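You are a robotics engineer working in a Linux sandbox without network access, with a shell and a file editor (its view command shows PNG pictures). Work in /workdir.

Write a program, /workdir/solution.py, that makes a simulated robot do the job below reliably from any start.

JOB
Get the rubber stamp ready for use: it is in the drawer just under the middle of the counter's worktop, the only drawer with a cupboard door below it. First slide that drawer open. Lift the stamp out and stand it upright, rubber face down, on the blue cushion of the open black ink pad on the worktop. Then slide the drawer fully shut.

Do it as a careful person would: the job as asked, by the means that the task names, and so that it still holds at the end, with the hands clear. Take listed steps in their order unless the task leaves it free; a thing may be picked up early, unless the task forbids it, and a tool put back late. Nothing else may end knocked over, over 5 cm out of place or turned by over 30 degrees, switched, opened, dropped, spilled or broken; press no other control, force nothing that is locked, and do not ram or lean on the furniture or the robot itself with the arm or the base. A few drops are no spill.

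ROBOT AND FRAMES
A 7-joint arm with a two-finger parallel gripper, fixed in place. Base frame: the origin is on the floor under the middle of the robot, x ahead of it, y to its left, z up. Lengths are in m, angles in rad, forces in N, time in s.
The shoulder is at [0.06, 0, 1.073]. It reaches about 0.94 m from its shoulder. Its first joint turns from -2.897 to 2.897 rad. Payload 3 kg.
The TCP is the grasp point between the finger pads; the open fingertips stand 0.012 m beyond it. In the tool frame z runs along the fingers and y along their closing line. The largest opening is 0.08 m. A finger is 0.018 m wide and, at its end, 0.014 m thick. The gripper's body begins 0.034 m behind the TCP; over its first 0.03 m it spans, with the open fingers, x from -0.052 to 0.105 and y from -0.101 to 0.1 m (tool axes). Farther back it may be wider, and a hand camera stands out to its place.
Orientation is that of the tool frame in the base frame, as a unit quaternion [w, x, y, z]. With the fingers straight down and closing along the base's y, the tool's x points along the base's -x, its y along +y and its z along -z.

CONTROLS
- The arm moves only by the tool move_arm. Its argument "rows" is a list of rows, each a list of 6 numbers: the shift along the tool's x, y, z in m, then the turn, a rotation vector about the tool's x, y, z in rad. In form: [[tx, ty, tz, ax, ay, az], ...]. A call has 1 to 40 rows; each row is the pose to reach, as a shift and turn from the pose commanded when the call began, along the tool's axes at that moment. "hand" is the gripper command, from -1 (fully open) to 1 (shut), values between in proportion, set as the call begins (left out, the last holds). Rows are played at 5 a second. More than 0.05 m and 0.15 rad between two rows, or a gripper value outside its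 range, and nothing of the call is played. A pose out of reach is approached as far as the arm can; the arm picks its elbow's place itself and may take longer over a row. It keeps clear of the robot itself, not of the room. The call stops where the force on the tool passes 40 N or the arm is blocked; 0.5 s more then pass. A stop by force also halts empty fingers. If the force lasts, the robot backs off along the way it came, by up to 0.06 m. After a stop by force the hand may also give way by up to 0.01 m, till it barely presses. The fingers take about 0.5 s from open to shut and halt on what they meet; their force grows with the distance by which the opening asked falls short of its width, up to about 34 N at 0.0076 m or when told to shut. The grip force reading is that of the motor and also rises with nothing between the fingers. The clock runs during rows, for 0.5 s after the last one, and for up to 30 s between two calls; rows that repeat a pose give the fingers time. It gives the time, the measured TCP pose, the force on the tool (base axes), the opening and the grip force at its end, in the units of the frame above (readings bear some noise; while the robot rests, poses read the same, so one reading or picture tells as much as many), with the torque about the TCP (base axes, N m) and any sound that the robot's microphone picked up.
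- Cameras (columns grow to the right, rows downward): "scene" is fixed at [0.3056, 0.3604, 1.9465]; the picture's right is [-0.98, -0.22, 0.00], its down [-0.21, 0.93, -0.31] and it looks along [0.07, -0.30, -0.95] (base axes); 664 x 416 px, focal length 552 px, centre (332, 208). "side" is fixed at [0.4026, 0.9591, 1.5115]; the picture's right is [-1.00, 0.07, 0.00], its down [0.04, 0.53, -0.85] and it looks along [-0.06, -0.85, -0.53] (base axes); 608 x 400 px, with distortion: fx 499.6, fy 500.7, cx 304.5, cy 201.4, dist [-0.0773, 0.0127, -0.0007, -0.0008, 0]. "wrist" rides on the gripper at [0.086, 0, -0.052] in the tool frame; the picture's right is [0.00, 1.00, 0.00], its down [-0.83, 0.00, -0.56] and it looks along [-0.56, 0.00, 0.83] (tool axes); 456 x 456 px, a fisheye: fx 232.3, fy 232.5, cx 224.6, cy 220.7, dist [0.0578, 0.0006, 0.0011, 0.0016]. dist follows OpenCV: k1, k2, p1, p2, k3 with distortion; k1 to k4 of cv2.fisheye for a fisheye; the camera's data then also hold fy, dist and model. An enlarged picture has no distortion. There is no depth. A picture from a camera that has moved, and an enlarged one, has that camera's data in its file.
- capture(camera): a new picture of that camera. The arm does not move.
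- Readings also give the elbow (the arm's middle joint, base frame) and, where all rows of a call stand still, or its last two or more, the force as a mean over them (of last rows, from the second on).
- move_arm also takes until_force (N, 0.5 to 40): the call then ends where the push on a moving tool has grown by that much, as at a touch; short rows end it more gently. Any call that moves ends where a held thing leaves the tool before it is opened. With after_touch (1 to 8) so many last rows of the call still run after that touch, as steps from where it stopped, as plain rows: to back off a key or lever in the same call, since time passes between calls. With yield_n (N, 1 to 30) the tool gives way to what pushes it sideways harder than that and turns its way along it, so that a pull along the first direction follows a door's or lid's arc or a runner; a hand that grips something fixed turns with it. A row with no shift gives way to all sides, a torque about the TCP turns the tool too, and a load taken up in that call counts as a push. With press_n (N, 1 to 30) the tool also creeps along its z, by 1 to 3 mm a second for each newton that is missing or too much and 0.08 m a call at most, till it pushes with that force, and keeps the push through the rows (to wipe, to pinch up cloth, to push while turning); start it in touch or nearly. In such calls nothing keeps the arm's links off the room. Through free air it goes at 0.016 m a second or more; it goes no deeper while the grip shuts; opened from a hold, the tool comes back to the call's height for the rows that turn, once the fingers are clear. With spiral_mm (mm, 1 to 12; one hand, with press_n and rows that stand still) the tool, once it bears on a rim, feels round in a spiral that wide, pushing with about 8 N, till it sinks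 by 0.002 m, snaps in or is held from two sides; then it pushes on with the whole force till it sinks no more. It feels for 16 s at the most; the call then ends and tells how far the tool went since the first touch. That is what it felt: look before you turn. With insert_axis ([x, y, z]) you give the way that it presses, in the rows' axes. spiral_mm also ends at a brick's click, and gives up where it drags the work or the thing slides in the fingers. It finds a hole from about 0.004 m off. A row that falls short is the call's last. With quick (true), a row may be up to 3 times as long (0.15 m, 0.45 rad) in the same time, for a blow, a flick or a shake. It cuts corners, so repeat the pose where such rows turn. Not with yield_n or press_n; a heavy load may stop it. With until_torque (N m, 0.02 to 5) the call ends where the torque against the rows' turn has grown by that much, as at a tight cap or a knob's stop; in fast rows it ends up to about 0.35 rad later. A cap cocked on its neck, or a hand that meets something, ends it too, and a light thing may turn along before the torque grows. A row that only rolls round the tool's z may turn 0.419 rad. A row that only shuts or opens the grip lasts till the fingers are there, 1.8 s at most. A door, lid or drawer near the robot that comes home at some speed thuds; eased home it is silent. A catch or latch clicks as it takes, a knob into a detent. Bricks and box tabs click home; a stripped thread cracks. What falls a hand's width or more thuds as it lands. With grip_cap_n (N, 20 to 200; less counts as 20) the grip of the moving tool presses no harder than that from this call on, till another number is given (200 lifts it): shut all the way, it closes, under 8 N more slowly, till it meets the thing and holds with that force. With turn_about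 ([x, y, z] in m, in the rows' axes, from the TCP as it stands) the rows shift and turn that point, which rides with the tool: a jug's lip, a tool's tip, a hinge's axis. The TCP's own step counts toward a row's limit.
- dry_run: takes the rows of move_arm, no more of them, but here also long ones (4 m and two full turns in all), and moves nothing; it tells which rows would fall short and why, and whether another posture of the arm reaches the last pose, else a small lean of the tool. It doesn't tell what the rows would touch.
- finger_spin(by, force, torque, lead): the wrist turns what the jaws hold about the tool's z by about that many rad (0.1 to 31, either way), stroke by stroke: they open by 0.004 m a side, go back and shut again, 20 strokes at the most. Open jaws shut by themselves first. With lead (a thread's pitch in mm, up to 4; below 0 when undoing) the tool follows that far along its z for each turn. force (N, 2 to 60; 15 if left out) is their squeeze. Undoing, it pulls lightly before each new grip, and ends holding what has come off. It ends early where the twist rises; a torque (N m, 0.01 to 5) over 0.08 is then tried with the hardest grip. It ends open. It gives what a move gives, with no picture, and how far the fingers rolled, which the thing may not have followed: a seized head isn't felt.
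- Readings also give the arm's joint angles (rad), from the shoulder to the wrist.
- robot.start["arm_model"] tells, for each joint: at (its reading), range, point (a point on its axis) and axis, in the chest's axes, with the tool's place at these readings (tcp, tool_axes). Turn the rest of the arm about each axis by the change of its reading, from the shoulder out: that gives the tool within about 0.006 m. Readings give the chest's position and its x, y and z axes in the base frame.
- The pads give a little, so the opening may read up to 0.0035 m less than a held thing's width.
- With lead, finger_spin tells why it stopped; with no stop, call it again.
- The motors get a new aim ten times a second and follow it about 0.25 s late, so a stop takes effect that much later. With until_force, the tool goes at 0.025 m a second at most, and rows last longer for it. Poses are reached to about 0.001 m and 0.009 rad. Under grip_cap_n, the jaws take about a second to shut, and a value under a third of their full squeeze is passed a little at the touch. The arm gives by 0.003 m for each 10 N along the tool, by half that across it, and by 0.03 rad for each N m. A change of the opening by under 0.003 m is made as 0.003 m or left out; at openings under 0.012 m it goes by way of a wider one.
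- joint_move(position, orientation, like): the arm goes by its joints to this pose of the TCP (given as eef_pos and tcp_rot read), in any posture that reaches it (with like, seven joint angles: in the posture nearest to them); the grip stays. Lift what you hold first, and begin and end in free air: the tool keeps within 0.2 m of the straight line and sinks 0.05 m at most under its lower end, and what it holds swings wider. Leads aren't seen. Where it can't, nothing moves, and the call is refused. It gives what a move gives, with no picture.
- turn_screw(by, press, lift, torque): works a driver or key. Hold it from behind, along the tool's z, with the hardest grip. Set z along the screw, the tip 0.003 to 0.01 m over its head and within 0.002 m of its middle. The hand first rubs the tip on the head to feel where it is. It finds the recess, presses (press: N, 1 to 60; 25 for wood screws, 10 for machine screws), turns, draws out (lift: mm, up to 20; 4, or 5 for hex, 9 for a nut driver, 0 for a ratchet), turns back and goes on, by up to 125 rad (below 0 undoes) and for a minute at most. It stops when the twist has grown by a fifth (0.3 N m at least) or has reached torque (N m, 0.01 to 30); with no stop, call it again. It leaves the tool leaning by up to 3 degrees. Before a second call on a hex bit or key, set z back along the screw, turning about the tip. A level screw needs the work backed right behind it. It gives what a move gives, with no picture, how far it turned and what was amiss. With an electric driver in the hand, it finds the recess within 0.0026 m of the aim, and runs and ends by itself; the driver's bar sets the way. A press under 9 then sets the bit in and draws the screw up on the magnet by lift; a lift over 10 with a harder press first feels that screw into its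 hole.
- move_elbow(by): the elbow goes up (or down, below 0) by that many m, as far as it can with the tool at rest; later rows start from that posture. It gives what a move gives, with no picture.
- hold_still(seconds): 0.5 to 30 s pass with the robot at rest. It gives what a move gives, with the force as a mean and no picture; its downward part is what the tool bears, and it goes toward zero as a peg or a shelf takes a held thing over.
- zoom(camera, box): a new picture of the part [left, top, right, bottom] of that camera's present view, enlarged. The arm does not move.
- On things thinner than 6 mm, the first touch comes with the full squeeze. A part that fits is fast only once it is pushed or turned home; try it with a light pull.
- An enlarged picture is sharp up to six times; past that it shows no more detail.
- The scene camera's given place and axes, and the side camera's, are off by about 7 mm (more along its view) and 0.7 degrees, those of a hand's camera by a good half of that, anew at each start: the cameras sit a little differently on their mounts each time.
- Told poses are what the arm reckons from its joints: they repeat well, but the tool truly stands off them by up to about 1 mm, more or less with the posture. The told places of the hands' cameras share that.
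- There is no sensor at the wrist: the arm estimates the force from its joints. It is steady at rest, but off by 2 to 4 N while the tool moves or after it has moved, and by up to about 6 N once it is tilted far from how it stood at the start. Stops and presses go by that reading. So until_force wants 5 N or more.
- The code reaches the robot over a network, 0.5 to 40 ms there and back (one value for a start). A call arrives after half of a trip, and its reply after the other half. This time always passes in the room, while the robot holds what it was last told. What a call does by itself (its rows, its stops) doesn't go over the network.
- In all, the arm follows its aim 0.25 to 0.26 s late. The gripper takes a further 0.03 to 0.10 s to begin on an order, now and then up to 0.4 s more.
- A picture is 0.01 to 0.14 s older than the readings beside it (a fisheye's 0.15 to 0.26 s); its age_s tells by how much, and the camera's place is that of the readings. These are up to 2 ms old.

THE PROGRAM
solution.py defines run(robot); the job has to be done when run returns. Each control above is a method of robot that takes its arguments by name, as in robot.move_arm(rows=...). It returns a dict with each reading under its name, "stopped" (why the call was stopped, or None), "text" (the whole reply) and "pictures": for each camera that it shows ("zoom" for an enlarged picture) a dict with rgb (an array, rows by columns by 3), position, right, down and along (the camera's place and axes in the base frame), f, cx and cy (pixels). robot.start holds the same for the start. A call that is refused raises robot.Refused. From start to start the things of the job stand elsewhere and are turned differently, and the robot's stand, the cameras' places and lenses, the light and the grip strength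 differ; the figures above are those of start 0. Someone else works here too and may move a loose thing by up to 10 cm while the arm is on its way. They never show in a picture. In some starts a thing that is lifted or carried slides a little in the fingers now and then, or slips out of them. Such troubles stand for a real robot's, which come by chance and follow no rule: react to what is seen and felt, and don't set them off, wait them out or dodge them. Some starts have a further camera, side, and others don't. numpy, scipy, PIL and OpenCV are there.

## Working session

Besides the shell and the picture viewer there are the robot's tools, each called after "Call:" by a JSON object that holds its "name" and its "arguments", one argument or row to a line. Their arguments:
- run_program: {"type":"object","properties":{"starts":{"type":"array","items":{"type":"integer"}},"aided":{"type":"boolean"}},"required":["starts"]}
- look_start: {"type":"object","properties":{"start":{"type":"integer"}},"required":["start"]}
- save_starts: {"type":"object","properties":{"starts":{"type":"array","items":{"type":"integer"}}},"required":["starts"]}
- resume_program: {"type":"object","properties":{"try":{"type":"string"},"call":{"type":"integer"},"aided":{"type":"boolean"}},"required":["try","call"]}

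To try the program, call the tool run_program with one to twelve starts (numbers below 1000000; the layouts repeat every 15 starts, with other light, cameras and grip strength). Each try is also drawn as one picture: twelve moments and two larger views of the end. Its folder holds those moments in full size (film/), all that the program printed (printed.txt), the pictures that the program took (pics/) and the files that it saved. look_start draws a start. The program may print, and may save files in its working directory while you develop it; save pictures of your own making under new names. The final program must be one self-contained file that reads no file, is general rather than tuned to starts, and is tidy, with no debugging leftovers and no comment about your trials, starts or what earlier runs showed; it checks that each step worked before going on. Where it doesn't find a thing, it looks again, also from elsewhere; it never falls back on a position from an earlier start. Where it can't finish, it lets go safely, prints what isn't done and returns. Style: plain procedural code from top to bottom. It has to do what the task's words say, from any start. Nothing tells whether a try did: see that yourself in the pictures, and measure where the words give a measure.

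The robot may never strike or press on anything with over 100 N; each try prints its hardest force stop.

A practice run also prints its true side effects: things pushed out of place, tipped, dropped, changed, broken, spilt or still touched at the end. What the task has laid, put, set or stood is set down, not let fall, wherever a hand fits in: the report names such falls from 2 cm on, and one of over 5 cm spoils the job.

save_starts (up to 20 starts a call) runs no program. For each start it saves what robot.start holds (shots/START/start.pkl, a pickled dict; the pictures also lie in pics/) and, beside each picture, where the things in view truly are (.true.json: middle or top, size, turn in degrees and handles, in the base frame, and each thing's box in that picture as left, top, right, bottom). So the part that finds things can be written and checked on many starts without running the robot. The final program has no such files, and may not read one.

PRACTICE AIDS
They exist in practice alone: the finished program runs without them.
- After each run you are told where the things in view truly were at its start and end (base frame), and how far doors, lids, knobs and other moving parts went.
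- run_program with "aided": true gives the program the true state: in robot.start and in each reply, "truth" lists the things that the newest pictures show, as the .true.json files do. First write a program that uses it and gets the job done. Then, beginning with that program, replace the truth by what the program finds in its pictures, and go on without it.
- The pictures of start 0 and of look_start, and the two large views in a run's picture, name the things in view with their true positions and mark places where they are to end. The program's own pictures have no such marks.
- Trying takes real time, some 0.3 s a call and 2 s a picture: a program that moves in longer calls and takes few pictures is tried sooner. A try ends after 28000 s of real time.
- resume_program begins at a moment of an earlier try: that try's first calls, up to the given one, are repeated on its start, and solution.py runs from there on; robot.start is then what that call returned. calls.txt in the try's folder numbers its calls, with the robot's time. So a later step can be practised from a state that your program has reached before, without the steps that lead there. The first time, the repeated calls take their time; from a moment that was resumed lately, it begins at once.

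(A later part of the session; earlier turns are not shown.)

View /tmp/o.png

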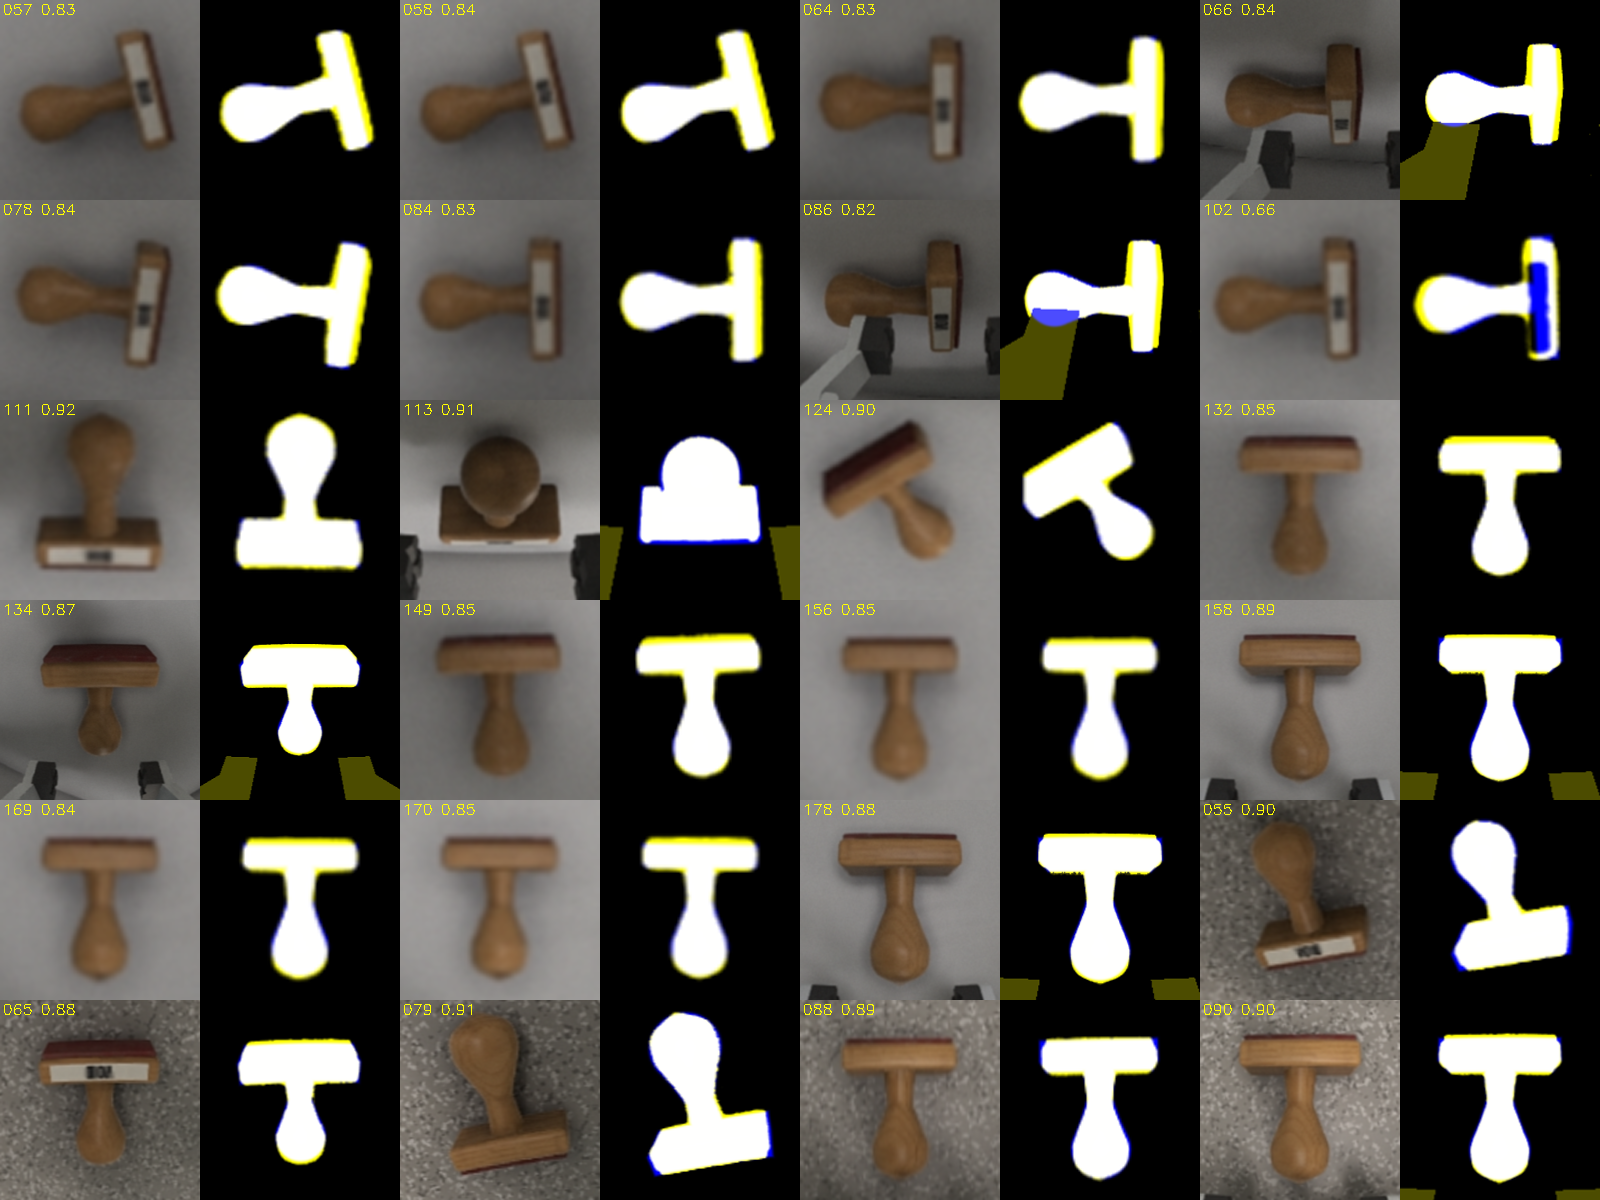

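```bash
cd /workdir; wc -l src/*.py mine/dbg.py; cat src/10_head.py src/20_model.py src/30_move.py
```

```text
  100 src/10_head.py
  118 src/20_model.py
   88 src/30_move.py
  170 src/40_see.py
  145 src/45_things.py
  126 src/50_plan.py
  118 src/60_drawer.py
  193 src/70_stamp.py
   18 src/90_run.py
   26 mine/dbg.py
 1102 total
"""Open the middle drawer, stand the rubber stamp on the ink pad's cushion, shut the drawer."""
from itertools import product
from types import SimpleNamespace

import cv2
import numpy as np
from scipy import ndimage
from scipy.optimize import least_squares
from scipy.spatial.transform import Rotation, Slerp
from scipy.special import expit

UP = np.array([0.0, 0.0, 1.0])

# The counter, in m. Its frame has the origin on the floor under the middle of the shut drawer's
# handle, which is flush with the worktop's edge; u points into the counter, v to the left, z up.
WORKTOP_Z = 0.910
HANDLE_Z = 0.796
FRONT_U = 0.040
PLINTH_Z = 0.155
DRAWER_FLOOR_Z = 0.759
DRAWER_HALF_WIDTH = 0.204
DRAWER_TRAVEL = 0.465

# The ink pad's cushion, and the stamp, whose frame is on its rubber face with x along the block.
CUSHION_Z = 0.924
CUSHION_SIZE = np.array([0.102, 0.064])
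RUBBER_HALF = np.array([0.029, 0.014])
BLOCK_MIDDLE, BLOCK_HALF = 0.0105 * UP, np.array([0.030, 0.0138, 0.0056])
STEM_Z = np.linspace(0.02, 0.0597, 12)
STEM_RADII = np.interp(STEM_Z, [0.02, 0.034, 0.05, 0.0597], [0.0084, 0.0066, 0.0116, 0.0155])
KNOB, STAMP_MIDDLE = 0.061 * UP, 0.034 * UP

THINGS_Z = 1.005
CARRY_Z = 1.012
CLEAR_Z = 1.07
MIDDLE_U = -0.16
REGRIP_AT = 0.15
STAND = np.array([[-0.2, -0.13, 0.68], [0.160, 0.214, 0.74]])


class Setback(Exception):
    """A step didn't work out."""


# ---------------------------------------------------------------- geometry

def unit(a):
    return a / np.linalg.norm(a, axis=-1, keepdims=True)


def turn(vector):
    return Rotation.from_rotvec(vector).as_matrix()


def turn_between(first, second):
    """Rotation vector, in base axes, that takes the first orientation to the second."""
    return Rotation.from_matrix(second @ np.swapaxes(first, -1, -2)).as_rotvec()


def apart(first, second):
    """Distance and angle between two poses."""
    return np.linalg.norm(first[0] - second[0], axis=-1), np.linalg.norm(turn_between(first[1], second[1]), axis=-1)


def shifted(pose, shift):
    return pose[0] + shift, pose[1]


def stack(poses):
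    """Arrays of the places and of the orientations in a list of poses."""
    return tuple(map(np.array, zip(*poses)))


def fill_in(corners, count=None, step=0.03):
    """Poses evenly spread along the way through corner poses: so many, or else a step apart at the most."""
    places, rots = stack(corners)
    shifts, twists = apart((places[:-1], rots[:-1]), (places[1:], rots[1:]))
    marks = np.r_[0, np.cumsum(np.maximum(shifts / step, twists / 0.1) + 1e-6)]
    at = np.linspace(0, marks[-1], (count or int(marks[-1]) + 1) + 1)[1:]
    places = np.column_stack([np.interp(at, marks, axis) for axis in places.T])
    return list(zip(places, Slerp(marks, Rotation.from_matrix(rots))(at).as_matrix()))


def pointing(azimuth, tilt=0.0):
    """Fingers down, camera looking toward the azimuth, fingers then tilted toward it."""
    return turn(azimuth * UP) @ turn([0.0, np.pi - tilt, 0.0])


def to_base(job, u, v, z):
    return job.origin + job.axes @ [u, v, z]


def to_counter(job, points):
    return (points - job.origin) @ job.axes


def heading(direction):
    return np.arctan2(direction[..., 1], direction[..., 0])


# ---------------------------------------------------------------- arm model and clearance

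def forward(job, q):
    """Tool places, tool axes, joint points and joint axes for rows of joint angles."""
    model = job.robot.start["arm_model"]
    chest = np.array(job.robot.start["chest position"])
    rot, shift = np.tile(np.eye(3), (len(q), 1, 1)), np.zeros((len(q), 3))
    points, axes = [], []
    for i, (point, axis) in enumerate(zip(chest + model["point"], np.array(model["axis"]))):
        points.append(rot @ point + shift)
        axes.append(rot @ axis)
        rot = rot @ turn((q[:, i:i + 1] - model["at"][i]) * axis)
        shift = points[-1] - rot @ point
    tool = rot @ np.transpose(model["tool_axes"])
    return rot @ (chest + model["tcp"]) + shift, tool, np.stack(points, 1), np.stack(axes, 1)


def inverse(job, q, place, rot, steps, centring=0.0):
    """Joint angles near q that reach the poses, and which of them do."""
    low, high = np.transpose(job.robot.start["arm_model"]["range"])
    for step in range(steps):
        at, tool, points, axes = forward(job, q)
        error = np.hstack([place - at, 0.3 * turn_between(tool, rot)])
        jac_t = np.concatenate([np.cross(axes, at[:, None] - points), 0.3 * axes], 2)
        jac = jac_t.transpose(0, 2, 1)
        pull = -((2 * q - high - low) / (high - low)) ** 3 * centring * (step < steps - 4)
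        wanted = error[:, :, None] - jac @ pull[:, :, None]
        change = pull + (jac_t @ np.linalg.solve(jac @ jac_t + 1e-4 * np.eye(6), wanted))[:, :, 0]
        change /= np.maximum(1, np.abs(change).max(1, keepdims=True) / 0.4)
        q = np.clip(q + change, low, high)
    return q, np.linalg.norm(error, axis=1) < 0.002


def hand_outline():
    """Points on the edges of the gripper's body, cameras and open fingers, in the tool frame."""
    body = product([-0.019, 0.019], np.linspace(-0.101, 0.101, 15), [-0.034, -0.058, -0.083, -0.108])
    sensor = product([-0.052], [-0.017, 0, 0.017], [-0.045, -0.063, -0.082])
    camera = [(x, y, z) for x, z in [(0.074, -0.06), (0.096, -0.048), (0.109, -0.07), (0.09, -0.084)]
              for y in (-0.015, 0.015)]
    boss = product([-0.025, 0.025], [-0.09, -0.065], [-0.13, -0.15])
    fingers = [(0, side * y, z) for side in (-1, 1) for y, z in [(0.044, -0.008), (0.056, -0.025)]]
    return np.array([*body, *sensor, *camera, *boss, *fingers])


def box_distance(points, boxes):
    boxes = np.array(boxes, float)
    outside = [np.maximum(np.maximum(low - points, points - high), 0) for low, high in boxes]
    return np.sqrt(np.min([np.einsum("...i,...i", d, d) for d in outside], 0))


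def furniture(opening, things_z=CUSHION_Z):
    """Boxes, in the counter's frame, of the worktop with things up to a height, the cabinet and the drawer."""
    front, side = FRONT_U - opening, DRAWER_HALF_WIDTH
    return [
        [(0, -2, 0.87), (1, 2, WORKTOP_Z)],
        [(0.03, -2, 0.87), (1, 2, things_z)],
        [(0, -2, 0), (1, -0.38, 0.87)], [(0, 0.38, 0), (1, 2, 0.87)],
        [(FRONT_U, -2, 0), (1, -side, 0.87)], [(FRONT_U, side, 0), (1, 2, 0.87)],
        [(FRONT_U, -side, 0), (1, side, 0.72)],
        [(front, -side, 0.72), (1, side, DRAWER_FLOOR_Z)],
        [(front, -side - 0.016, 0.72), (1, -side, 0.845)],
        [(front, side, 0.72), (1, side + 0.016, 0.845)],
        [(front, -0.238, 0.72), (front + 0.027, 0.238, 0.868)]]


def clearance(job, q, boxes):
    """Least distance of the hand and arm from boxes of the furniture and from the robot's own stand."""
    at, tool, points, axes = forward(job, q)
    elbow, wrist, along, across = points[:, 3], points[:, 4], axes[:, 4], axes[:, 5]
    balls = [(at - back * tool[:, :, 2], 0.046) for back in (0.13, 0.17, 0.21, 0.25)]
    balls += [(wrist + side * across, 0.057) for side in (0.0, 0.04, 0.08)]
    balls += [(wrist + 0.085 * across - back * along, 0.045) for back in (0.07, 0.14)]
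    balls += [(wrist - 0.21 * along, 0.068), (wrist - 0.28 * along, 0.068), (elbow, 0.11)]
    hand = at[:, None] + hand_outline() @ tool.transpose(0, 2, 1)
    parts = np.concatenate([np.stack([centre for centre, _ in balls], 1), hand], 1)
    radii = np.r_[[radius for _, radius in balls], np.zeros(hand.shape[1])]
    own = [STAND, [(-0.19, 0.145, 0.7), (-0.14, 0.195, 2.0)]]
    room = np.minimum(box_distance(to_counter(job, parts), boxes), box_distance(parts, own))
    trunk = box_distance(parts, [[(0.02, 0, 0.74), (0.06, 0, 1.07)]]) - 0.1
    return (np.minimum(room, trunk) - radii).min(1)


def follow(job, q, places, rots, openings):
    """The merit of each way (poses along axis 1) when it is begun in the posture q.

    The merit runs from 0 (cannot be done) to 1 (ample room in the joints and around the arm)."""
    low, high = np.transpose(job.robot.start["arm_model"]["range"])
    q, merit = q.copy(), np.ones(len(q))
    for k, opening in enumerate(np.broadcast_to(openings, places.shape[1])):
        live = np.flatnonzero(merit > 0)
        if len(live) == 0:
            break
        new, reached = inverse(job, q[live], places[live, k], rots[live, k], 5)
        slack = np.minimum(new - low, high - new).min(1)
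        merits = [merit[live], reached & (np.abs(new - q[live]).max(1) < 0.5),
                  (slack - 0.08) / 0.3, (new[:, 3] - 0.6) / 0.4,
                  (clearance(job, new, furniture(opening)) - 0.003) / 0.025]
        q[live], merit[live] = new, np.min(merits, 0).clip(0)
    return merit


def rate_ways(job, ways, openings):
    """For each of some lists of poses, the best posture to begin it in, and its merit."""
    places, rots = stack(map(stack, ways))
    wrists = [(0, 1.0, 0.5), (0, 1.0, -2.2), (-1.6, 1.3, 1.0), (-1.6, 1.3, -2.0), (1.6, 1.3, -0.8)]
    way = np.repeat(np.arange(len(places)), len(wrists))
    q = np.zeros((len(way), 7)) + [0, 0.4, 0, 2.0, 0, 0, 0]
    q[:, 0] = heading(places[way, 0] - job.shoulder)
    q[:, 4:] = np.tile(wrists, (len(places), 1))
    q, reached = inverse(job, q, places[way, 0], rots[way, 0], 30, centring=0.15)
    merit, live = np.zeros(len(q)), reached & (q[:, 1] > -1.0)
    merit[live] = follow(job, q[live], places[way[live]], rots[way[live]], openings)
    ease = np.abs(q[:, 2]) + np.abs(q[:, 4])
    best = (merit * (1 - 0.02 * ease)).reshape(len(places), -1).argmax(1)
    best += np.arange(len(places)) * len(wrists)
    return q[best], merit[best]


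# ---------------------------------------------------------------- moving

def measured_pose(job):
    w, x, y, z = job.reading["tcp_rot"]
    return np.array(job.reading["eef_pos"]), Rotation.from_quat([x, y, z, w]).as_matrix()


def note(job, reply, aim=None):
    """Keep the newest readings and the pose that the next rows are counted from."""
    job.reading = reply
    job.pose = measured_pose(job)
    arrived = aim is not None and not reply["stopped"] and np.linalg.norm(job.pose[0] - aim[0]) < 0.006
    if arrived and np.linalg.norm(job.pose[0] - aim[0]) < 0.002:
        job.pose = aim
    return arrived


def as_rows(job, places, rots):
    place, rot = job.pose
    return np.hstack([(places - place) @ rot, Rotation.from_matrix(rot.T @ rots).as_rotvec()]).tolist()


def go(job, *corners, step=0.03, **options):
    """Move the tool through corner poses without a halt; tells whether it arrived."""
    way = fill_in([job.pose, *corners], step=step)
    for i in range(0, len(way), 40):
        part = way[i:i + 40]
        reply = job.robot.move_arm(rows=as_rows(job, *stack(part)), **options)
        log("go", part[-1][0], options, reply)  #DBG
        if not note(job, reply, part[-1]):
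            return False
    return True


def reach(job, *corners, step=0.03):
    if not go(job, *corners, step=step):
        raise Setback(job.reading["stopped"] or "the arm fell short of a pose")


def set_jaws(job, gap, **options):
    """Drive the jaws to that opening (0 grips) and give the opening that they come to."""
    reply = job.robot.move_arm(rows=[[0.0] * 6] * 3, hand=max(1 - gap / 0.04, -1.0), **options)
    log("jaws", gap, options, reply)  #DBG
    note(job, reply, job.pose)
    return reply["finger_gap"]


def route_to(job, posture):
    """Joint angles on the roomiest way to a posture, straight or over a raised one; None if there is none."""
    now = np.array(job.reading["joint angles"])
    route, best = None, -1
    for part, lean, unfold in [(0.5, 0, 0), *product((0.2, 0.5, 0.8), (0.15, 0.35, 0), (0, 0.25, 0.5))]:
        via = now + part * (posture - now) - [0, lean, 0, unfold, 0, 0, 0]
        path = np.vstack([np.linspace(now, via, 13)[1:], np.linspace(via, posture, 13)[1:]])
        rooms = [clearance(job, path[1:-2], furniture(job.opening, z)).min() for z in (CUSHION_Z, THINGS_Z)]
        merit = np.minimum(rooms, 0.04).sum() - 0.01 * (lean + unfold)
        if rooms[0] > 0.002 and merit > best:
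            route, best = path, merit
    log("swing", float(best), posture)  #DBG
    return route


def swing_to(job, posture):
    """Take the empty hand to a posture by the joints."""
    route = route_to(job, posture)
    if route is None:
        raise Setback("there is no clear way for the arm")
    far = np.abs(posture - job.reading["joint angles"]).max() > 1.0
    for q in route[5::6] if far else route[11::12]:
        place, rot, _, _ = forward(job, q[None])
        x, y, z, w = Rotation.from_matrix(rot[0]).as_quat()
        reply = job.robot.joint_move(position=place[0].tolist(), orientation=[w, x, y, z], like=q.tolist())
        log("jm", place[0], q, reply)  #DBG
        note(job, reply)
        if reply["stopped"]:
            raise Setback(reply["stopped"])


def view_from(job, poses):
    """Take the empty hand to the first of these poses that it reaches with room to spare, if any."""
    postures, merits = rate_ways(job, [[pose] for pose in poses], job.opening)
    for posture in postures[merits > 0.3]:
        if route_to(job, posture) is not None:
            swing_to(job, posture)
            return True
    return False
```

```bash
cd /workdir; cat src/40_see.py src/45_things.py
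```

```text
# ---------------------------------------------------------------- pictures

def project(picture, points):
    """Columns and rows of points in a picture; those that it cannot show come out negative."""
    x, y, z = np.moveaxis((points - picture["position"]) @ picture["axes"], -1, 0)
    k = picture.get("dist", np.zeros(5))
    if picture.get("model") == "fisheye":
        radius = np.hypot(x, y) + 1e-9
        angle = np.arctan2(radius, z)
        scale, shown = angle * np.polyval([*k[3::-1], 1], angle ** 2) / radius, angle < 1.0
    else:
        shown = np.hypot(x, y) < 1.5 * z
        z = np.where(shown, z, 1)
        scale = np.polyval([k[4], k[1], k[0], 1], (x * x + y * y) / z ** 2) / z
    columns = picture["cx"] + picture["f"] * x * scale
    rows = picture["cy"] + picture.get("fy", picture["f"]) * y * scale
    return np.where(shown, columns, -9).astype(np.float32), np.where(shown, rows, -9).astype(np.float32)


def pixel_rays(picture):
    """The direction, in base axes, in which each pixel looks."""
    lens = np.array([[picture["f"], 0, picture["cx"]], [0, picture.get("fy", picture["f"]), picture["cy"]], [0, 0, 1]])
    undistort = cv2.fisheye.undistortPoints if picture.get("model") == "fisheye" else cv2.undistortPoints
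    pixels = np.indices(picture["rgb"].shape[:2], float)[::-1].reshape(2, -1).T.copy()
    flat = undistort(pixels[:, None], lens, np.array(picture.get("dist", np.zeros(5)), float))[:, 0]
    return unit(np.column_stack([flat, np.ones(len(flat))]) @ picture["axes"].T).reshape(picture["rgb"].shape)


def sample(picture, image, points):
    """Values of an image at an array of points in the room; NaN where the picture doesn't show them."""
    pixels = project(picture, points.reshape(len(points), -1, 3))
    return cv2.remap(image, *pixels, cv2.INTER_LINEAR, borderValue=np.nan).reshape(points.shape[:-1])


def grid(origin, first, second, first_steps, second_steps):
    return origin + first_steps[:, None, None] * first + second_steps[None, :, None] * second


def prepare(job, picture, on_hand):
    """The picture with its rays, and with the logarithm of its colours wherever the hand isn't in the way."""
    picture = dict(picture, axes=np.column_stack([picture["right"], picture["down"], picture["along"]]))
    picture["rays"] = pixel_rays(picture)
    picture["log"] = np.log(picture["rgb"].astype(np.float32) + 6)
    if on_hand:
        place, rot = measured_pose(job)
        picture["position"] = picture["position"] + rot @ job.camera_shift
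        eye, rays = (picture["position"] - place) @ rot, picture["rays"] @ rot
        _, y, z = np.moveaxis(eye + rays * (0.009 - eye[0]) / np.minimum(rays[..., :1], -1e-3), -1, 0)
        outward = np.abs(y) - job.reading["finger_gap"] / 2
        fingers = (z < 0.013) & (outward > -0.12 * np.abs(y)) & (outward < 0.016 + np.maximum(-z, 0))
        picture["log"][fingers | (z < -0.028) | (picture["rays"] @ picture["along"] < np.cos(1.0))] = np.nan
    return picture


def look(job, camera="wrist"):
    return prepare(job, job.robot.capture(camera=camera)["pictures"][camera], camera == "wrist")


def tint(picture, weights):
    """A contrast between the colours, counted from what is usual in the picture."""
    contrast = picture["log"] @ np.float32(weights)
    return contrast - np.nanmedian(contrast)


def brightness(picture):
    return picture["log"].mean(2)


def yellowness(picture):
    return picture["log"] @ np.float32([0.4, 0.6, -1])


def calibrate_wrist(job, picture):
    """Find how far the wrist camera sits off its given place, from the outline of the black pads."""
    corners = np.array([(9, 3, 10), (9, 8, 10), (9, 8, -4.3), (-9, 8, -4.3), (-9, 3, -4.3)]) / 1000
    corners[:, 1] += job.reading["finger_gap"] / 2
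    edge = np.concatenate([np.linspace(a, b, 14)[2:-2] for a, b in zip(corners, corners[1:])])
    outward = 0.0008 * np.repeat([(0, 0, 1), (0, 1, 0), (0, 1, 0), (-1, 0, 0)], 10, 0)
    sides = [np.vstack([side, side * [1, -1, 1]]) for side in (edge + outward, edge - outward)]
    place, rot = measured_pose(job)
    picture = prepare(job, picture, False)
    light = cv2.GaussianBlur(brightness(picture), (0, 0), 0.8)
    shift = np.zeros(3)
    for step, count in (0.001, 14), (0.00025, 4):
        shifts = shift + step * np.array(list(product(range(-count, count + 1), repeat=3)))
        outside, inside = (sample(picture, light, place + (side - shifts[:, None]) @ rot.T) for side in sides)
        fits = np.tanh((outside - inside) / 0.6).mean(1)
        shift = shifts[fits.argmax()]
    log("calib", shift, float(fits.max()))  #DBG
    if fits.max() > 0.6:
        job.camera_shift = shift


# ---------------------------------------------------------------- finding the counter

def strongest_edge(pictures, headings, distances, count):
    """Heading and distance of the worktop's edge that best fit so many of the counter's long level lines."""
    width = max(1.2, 0.003 / (distances[1] - distances[0]))
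    along = np.arange(-1.0, 1.0, 0.01)
    votes = np.zeros((len(headings), len(distances)))
    for picture in pictures:
        bright, yellow = (cv2.GaussianBlur(image, (3, 3), 0) for image in (brightness(picture), yellowness(picture)))
        lines = [(0, WORKTOP_Z, bright / 0.1), (0, 0.87, -yellow / 0.04), (FRONT_U, PLINTH_Z, yellow / 0.16)]
        for (u, z, image), (i, angle) in product(lines[:count], enumerate(headings)):
            inward, left, _ = turn(angle * UP).T
            strip = sample(picture, image, grid(u * inward + z * UP, inward, left, distances, along))
            rise = 2.5 * width * ndimage.gaussian_filter1d(strip, width, axis=0, order=1, truncate=2.5)
            votes[i] += np.nansum(np.tanh(rise), 1)
    i, j = np.unravel_index(votes.argmax(), votes.shape)
    return headings[i], distances[j]


def place_counter(job, pictures, near):
    """Set the counter's frame on the worktop's edge, abreast of a point; the last picture has the last word."""
    angle, distance = strongest_edge(pictures, np.radians(np.arange(-180, 180, 1.5)), np.arange(0.2, 1.0, 0.008), 3)
    angle, distance = strongest_edge(pictures[-1:], angle + np.radians(np.arange(-2.5, 2.5, 0.1)),
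                                     distance + np.arange(-0.03, 0.03, 0.001), 2)
    job.axes = turn(angle * UP)
    job.origin = job.axes @ [distance, near @ job.axes[:, 1], 0]


def see_handle(job, picture):
    """Where along the counter a top drawer's handle has no other drawer's below it, or None."""
    rgb = cv2.GaussianBlur(picture["rgb"], (0, 0), 0.7)
    standing_out = np.log(rgb + np.float32(6)) - np.log(cv2.medianBlur(rgb, 21) + np.float32(6))
    chrome = np.abs(standing_out.mean(2)) + 3 * np.abs(standing_out @ np.float32([0.4, 0.6, -1]))
    chrome = np.tanh(cv2.dilate(chrome, np.ones((3, 3))) / 0.4) + 0 * brightness(picture)
    bar = [(0.006 + 0.125 * abs(v), v, 0) for v in np.linspace(-0.075, 0.075, 15)]
    posts = [(u, v, 0) for u in np.linspace(0.016, 0.04, 4) for v in (-0.081, 0.081)]
    beyond = [(u, side * v, 0) for u, v, side in product((0.012, 0.03), np.linspace(0.105, 0.15, 4), (-1, 1))]
    vs, zs = np.arange(-0.9, 0.9, 0.003), np.r_[HANDLE_Z, np.arange(0.48, 0.7, 0.006)]
    middles = grid(job.origin, job.axes[:, 1], UP, vs, zs)[:, :, None]
    bar, posts, beyond = (sample(picture, chrome, middles + part @ job.axes.T).mean(2)
                          for part in map(np.array, (bar, posts, beyond)))
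    handles = (bar + posts) / 2 - beyond
    merit = np.nan_to_num(handles[:, 0] - ndimage.maximum_filter1d(np.nan_to_num(handles[:, 1:]).max(1), 15))
    merit = ndimage.gaussian_filter1d(merit, 2)
    log("handle", vs[merit.argmax()], float(merit.max()), float(merit[np.abs(vs - vs[merit.argmax()]) > 0.1].max()))  #DBG
    return vs[merit.argmax()] if merit.max() > 0.17 else None


def measure_edge(job, pictures):
    """A steep look from close by tells the distance of the worktop's edge best."""
    stances = product((0, 0.1, -0.1, 0.2, -0.2), (0, 0.4, -0.4))
    if view_from(job, [(to_base(job, -0.01, v, 1.04), job.axes @ pointing(yaw)) for v, yaw in stances]):
        place_counter(job, [*pictures, look(job)], job.origin)


def find_drawer(job):
    """Look at the counter's front from place to place, till the handle is seen twice at one spot."""
    pictures = [prepare(job, picture, camera == "wrist") for camera, picture in job.robot.start["pictures"].items()]
    place_counter(job, pictures, job.pose[0])
    sidesteps, seen = [0.25, -0.5, 0.75, -1.0, 0.5, 0.0], False
    while sidesteps:
        stances = [(u, v + side * shift, tilt) for shift, side, (u, v, tilt) in product(
            (0, 0.1, 0.2, 0.3), (1, -1), [(-0.25, 0, 0.65), (-0.18, 0, 0.55)])]
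        view_from(job, [(to_base(job, u, v, 1.07), job.axes @ pointing(0, tilt)) for u, v, tilt in stances])
        pictures.append(look(job))
        place_counter(job, pictures, job.origin)
        v = see_handle(job, pictures[-1])
        confirmed = seen and v is not None and abs(v) < 0.02
        sidestep = sidesteps.pop(0) if seen or v is None else 0.0
        job.origin = to_base(job, 0, sidestep if v is None else v, 0)
        log("counter", job.origin, np.degrees(heading(job.axes[:, 0])))  #DBG
        if confirmed:
            return measure_edge(job, pictures)
        seen = v is not None
    raise Setback("the drawer's handle is nowhere to be seen")


# ---------------------------------------------------------------- finding the cushion and the stamp

def match_rectangle(evidence, step, yaws):
    """Best cell, yaw and merit for a cushion in a map of +1 (blue), -1 (not blue) and 0 (hidden)."""
    reach = np.arange(-int(0.074 / step), int(0.074 / step) + 1) * step
    cells, best = grid(0, *np.eye(3)[:2], reach, reach), (None, 0, -1)
    for yaw in yaws:
        outside = (np.abs(cells @ turn(yaw * UP))[..., :2] - CUSHION_SIZE / 2).max(2)
        inside, rim = np.clip(0.5 - outside / step, 0, 1), np.clip(0.5 - (outside - 0.009) / step, 0, 1)
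        kernel = (2 * inside - rim) / rim.sum()
        agreeing = cv2.filter2D(evidence, -1, kernel, borderType=cv2.BORDER_CONSTANT)
        known = cv2.filter2D(np.abs(evidence), -1, np.abs(kernel), borderType=cv2.BORDER_CONSTANT)
        blue = cv2.filter2D(evidence.clip(0), -1, inside / inside.sum(), borderType=cv2.BORDER_CONSTANT)
        merit = (agreeing + 0.1) / (known + 0.1) * np.minimum(blue / 0.25, 1) + 0.02 * blue
        if merit.max() > best[2]:
            best = np.unravel_index(merit.argmax(), merit.shape), yaw, merit.max()
    return best


def see_cushion(job, picture):
    """The middle and yaw of a blue rectangle of the cushion's size on the worktop, or None."""
    evidence = np.clip((tint(picture, [-1, 0, 1]) - 0.3) / 0.08, -1, 1)
    covered = cv2.dilate(np.uint8(wood(picture) > 0.5), np.ones((5, 5)))
    for outline in cv2.findContours(covered, cv2.RETR_EXTERNAL, cv2.CHAIN_APPROX_SIMPLE)[0]:
        cv2.fillConvexPoly(covered, cv2.convexHull(outline), 1)
    evidence[(covered > 0) & (evidence < 0)] = 0
    middle, yaw = to_base(job, 0.3, -0.1, CUSHION_Z), 0.0
    for step, half_u, half_v, turns in (0.004, 0.36, 0.9, range(-90, 90, 6)), (0.001, 0.085, 0.085, range(-6, 7)):
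        points = grid(middle, *job.axes.T[:2], np.arange(-half_u, half_u, step), np.arange(-half_v, half_v, step))
        cell, yaw, merit = match_rectangle(np.nan_to_num(sample(picture, evidence, points)), step, yaw + np.radians(turns))
        middle = points[cell]
    log("cushion", middle, np.degrees(yaw + heading(job.axes[:, 0])), float(merit))  #DBG
    return (middle, yaw + heading(job.axes[:, 0])) if merit > 0.82 else None


def wood(picture):
    """How surely each pixel has the orange-brown of the stamp, or is enclosed by it like its label; 0 to 1."""
    sureness = np.clip((tint(picture, [1, -0.7, -0.3]) - 0.1) / 0.12, 0, 1)
    return np.maximum(sureness, ndimage.binary_erosion(ndimage.binary_fill_holes(sureness > 0.25)))


def silhouette(picture, rays, stamp, blur):
    """How fully the stamp, at this pose, would cover each of the rays."""
    eye, rays = (picture["position"] - stamp[0]) @ stamp[1], rays @ stamp[1]
    balls = np.outer(STEM_Z, UP) - eye
    stem = np.sqrt(np.abs((balls ** 2).sum(1) - (rays @ balls.T) ** 2)) - STEM_RADII
    normals = unit(np.cross(rays[:, None], np.eye(3)) + 1e-9)
    block = np.abs(normals @ (BLOCK_MIDDLE - eye)) - np.abs(normals) @ BLOCK_HALF
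    return expit(-np.minimum(stem.min(1), block.max(1)) / blur)


def rays_around(job, picture, middle):
    """Rays that pass near a point unhindered, how much wood each shows, and their spacing there."""
    distance = np.linalg.norm(middle - picture["position"])
    stride = max(int(0.002 * picture["f"] / distance), 1)
    rays, shown = picture["rays"][::stride, ::stride], wood(picture)[::stride, ::stride]
    near = np.linalg.norm(rays - unit(middle - picture["position"]), axis=2) < 0.065 / distance
    rays, shown = rays[near], shown[near]
    on_the_way = picture["position"] + rays[:, None] * np.linspace(0, distance, 40)[:, None]
    blocked = box_distance(to_counter(job, on_the_way), furniture(job.opening)) < 0.002
    free = ~(blocked & (on_the_way[..., 2] > middle[2] + 0.02)).any(1) & np.isfinite(shown)
    return rays[free], shown[free], stride * distance / picture["f"]


def fit_stamp(picture, view, guess, slack):
    """The pose near the guess that best covers the wood in view, and the share that overlaps.

    slack tells by how much the knob may be off along x, y, z, and the stamp turned about them."""
    rays, shown, spacing = view

    def pose(change):
        rot = turn(change[3:] * slack[3:]) @ guess[1]
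        return guess[0] + guess[1] @ KNOB + change[:3] * slack[:3] - rot @ KNOB, rot

    def misfit(change, blur):
        return np.r_[(silhouette(picture, rays, pose(change), blur) - shown) * spacing / 0.003, change]

    change = np.zeros(6)
    for blur in 0.002, 0.3 * spacing:
        change = least_squares(misfit, change, args=(blur,), ftol=1e-3, max_nfev=20).x
    cover = silhouette(picture, rays, pose(change), 0.3 * spacing)
    least = 0.0009 / spacing ** 2
    return pose(change), np.minimum(cover, shown).sum() / max(np.maximum(cover, shown).sum(), least)


def resting(rot, middle, level):
    """The pose of the stamp, turned like this, that rests on a level under the given middle."""
    lowest = min(rot[2] @ BLOCK_MIDDLE - np.abs(rot[2]) @ BLOCK_HALF - 0.002, rot[2] @ KNOB - STEM_RADII[-1], 0)
    return np.r_[(middle - rot @ STAMP_MIDDLE)[:2], level - lowest], rot


def may_rest_at(job, point, level):
    u, v, _ = to_counter(job, point)
    if level < WORKTOP_Z:
        return FRONT_U + 0.027 < u + job.opening < 0.5 and abs(v) < DRAWER_HALF_WIDTH
    return job.stamp_near is not None and u > 0 and np.linalg.norm((point - job.stamp_near)[:2]) < 0.3


def wholly_in_view(picture, view, stamp):
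    """Whether the knob and both ends of the block lie among the unhindered rays."""
    parts = np.array([KNOB, BLOCK_MIDDLE + [0.027, 0, 0], BLOCK_MIDDLE - [0.027, 0, 0]])
    offsets = stamp[0] + parts @ stamp[1].T - picture["position"]
    return (np.linalg.norm(np.cross(view[0][:, None], offsets), axis=2).min(0) < 0.004).all()


def slack_on(level):
    """How uncertain a resting stamp's pose is: on the worktop it may rest on flat things."""
    return np.array([0.02, 0.02, 0.0003, 0.005, 0.005, 1] if level < WORKTOP_Z else [0.02, 0.02, 0.002, 0.04, 0.04, 1])


def see_stamp(job, picture):
    """The pose of the stamp, standing or lying, in the drawer or near where it was let go; or None."""
    labels, _ = ndimage.label(cv2.dilate(np.uint8(wood(picture) > 0.5), np.ones((3, 3))))
    sizes = np.bincount(labels.ravel())
    postures = [np.eye(3), turn([np.pi / 2, 0, 0]), turn([0, np.radians(109), 0])]
    eye, found, best = picture["position"], None, 0.65
    for label, level in product(np.argsort(-sizes[1:])[:12] + 1, (DRAWER_FLOOR_Z, WORKTOP_Z, CUSHION_Z)):
        ray = unit(picture["rays"][labels == label].mean(0))
        steepness = max(-ray[2], 0.05)
        distance = (eye[2] - level - 0.025) / steepness
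        middle, area = eye + distance * ray, sizes[label] * (distance / picture["f"]) ** 2
        if not (may_rest_at(job, middle, level) and 0.0008 < area < 0.008 and distance / steepness < 0.75):
            continue
        view = rays_around(job, picture, middle)
        for posture in postures:
            height = (resting(posture, middle, level)[0] + posture @ STAMP_MIDDLE)[2]
            guesses = [resting(turn(yaw * UP) @ posture, eye + ray * (eye[2] - height) / steepness, level)
                       for yaw in np.radians(range(0, 360, 15))]
            guess = min(guesses, key=lambda g: np.abs(silhouette(picture, view[0], g, 0.002) - view[1]).sum())
            pose, overlap = fit_stamp(picture, view, guess, slack_on(level))
            log("  fit", label, level, pose[0] + pose[1] @ KNOB, pose[1][:, 2], overlap)  #DBG
            if overlap > best:
                found, best = pose if wholly_in_view(picture, view, pose) else None, overlap
    log("stamp", found and found[0] + found[1] @ KNOB, found and found[1][:, 2], found and np.degrees(heading(found[1][:, 0])), float(best))  #DBG
    return found


def see_again(job, picture, stamp, slack):
    """The pose of the stamp if the picture shows it about where it was taken to be, else None."""
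    view = rays_around(job, picture, stamp[0] + stamp[1] @ STAMP_MIDDLE)
    pose, overlap = fit_stamp(picture, view, stamp, slack)
    log("again", 1000 * (pose[0] + pose[1] @ KNOB - stamp[0] - stamp[1] @ KNOB), float(apart(pose, stamp)[1]), overlap)  #DBG
    return pose if overlap > 0.7 else None
```

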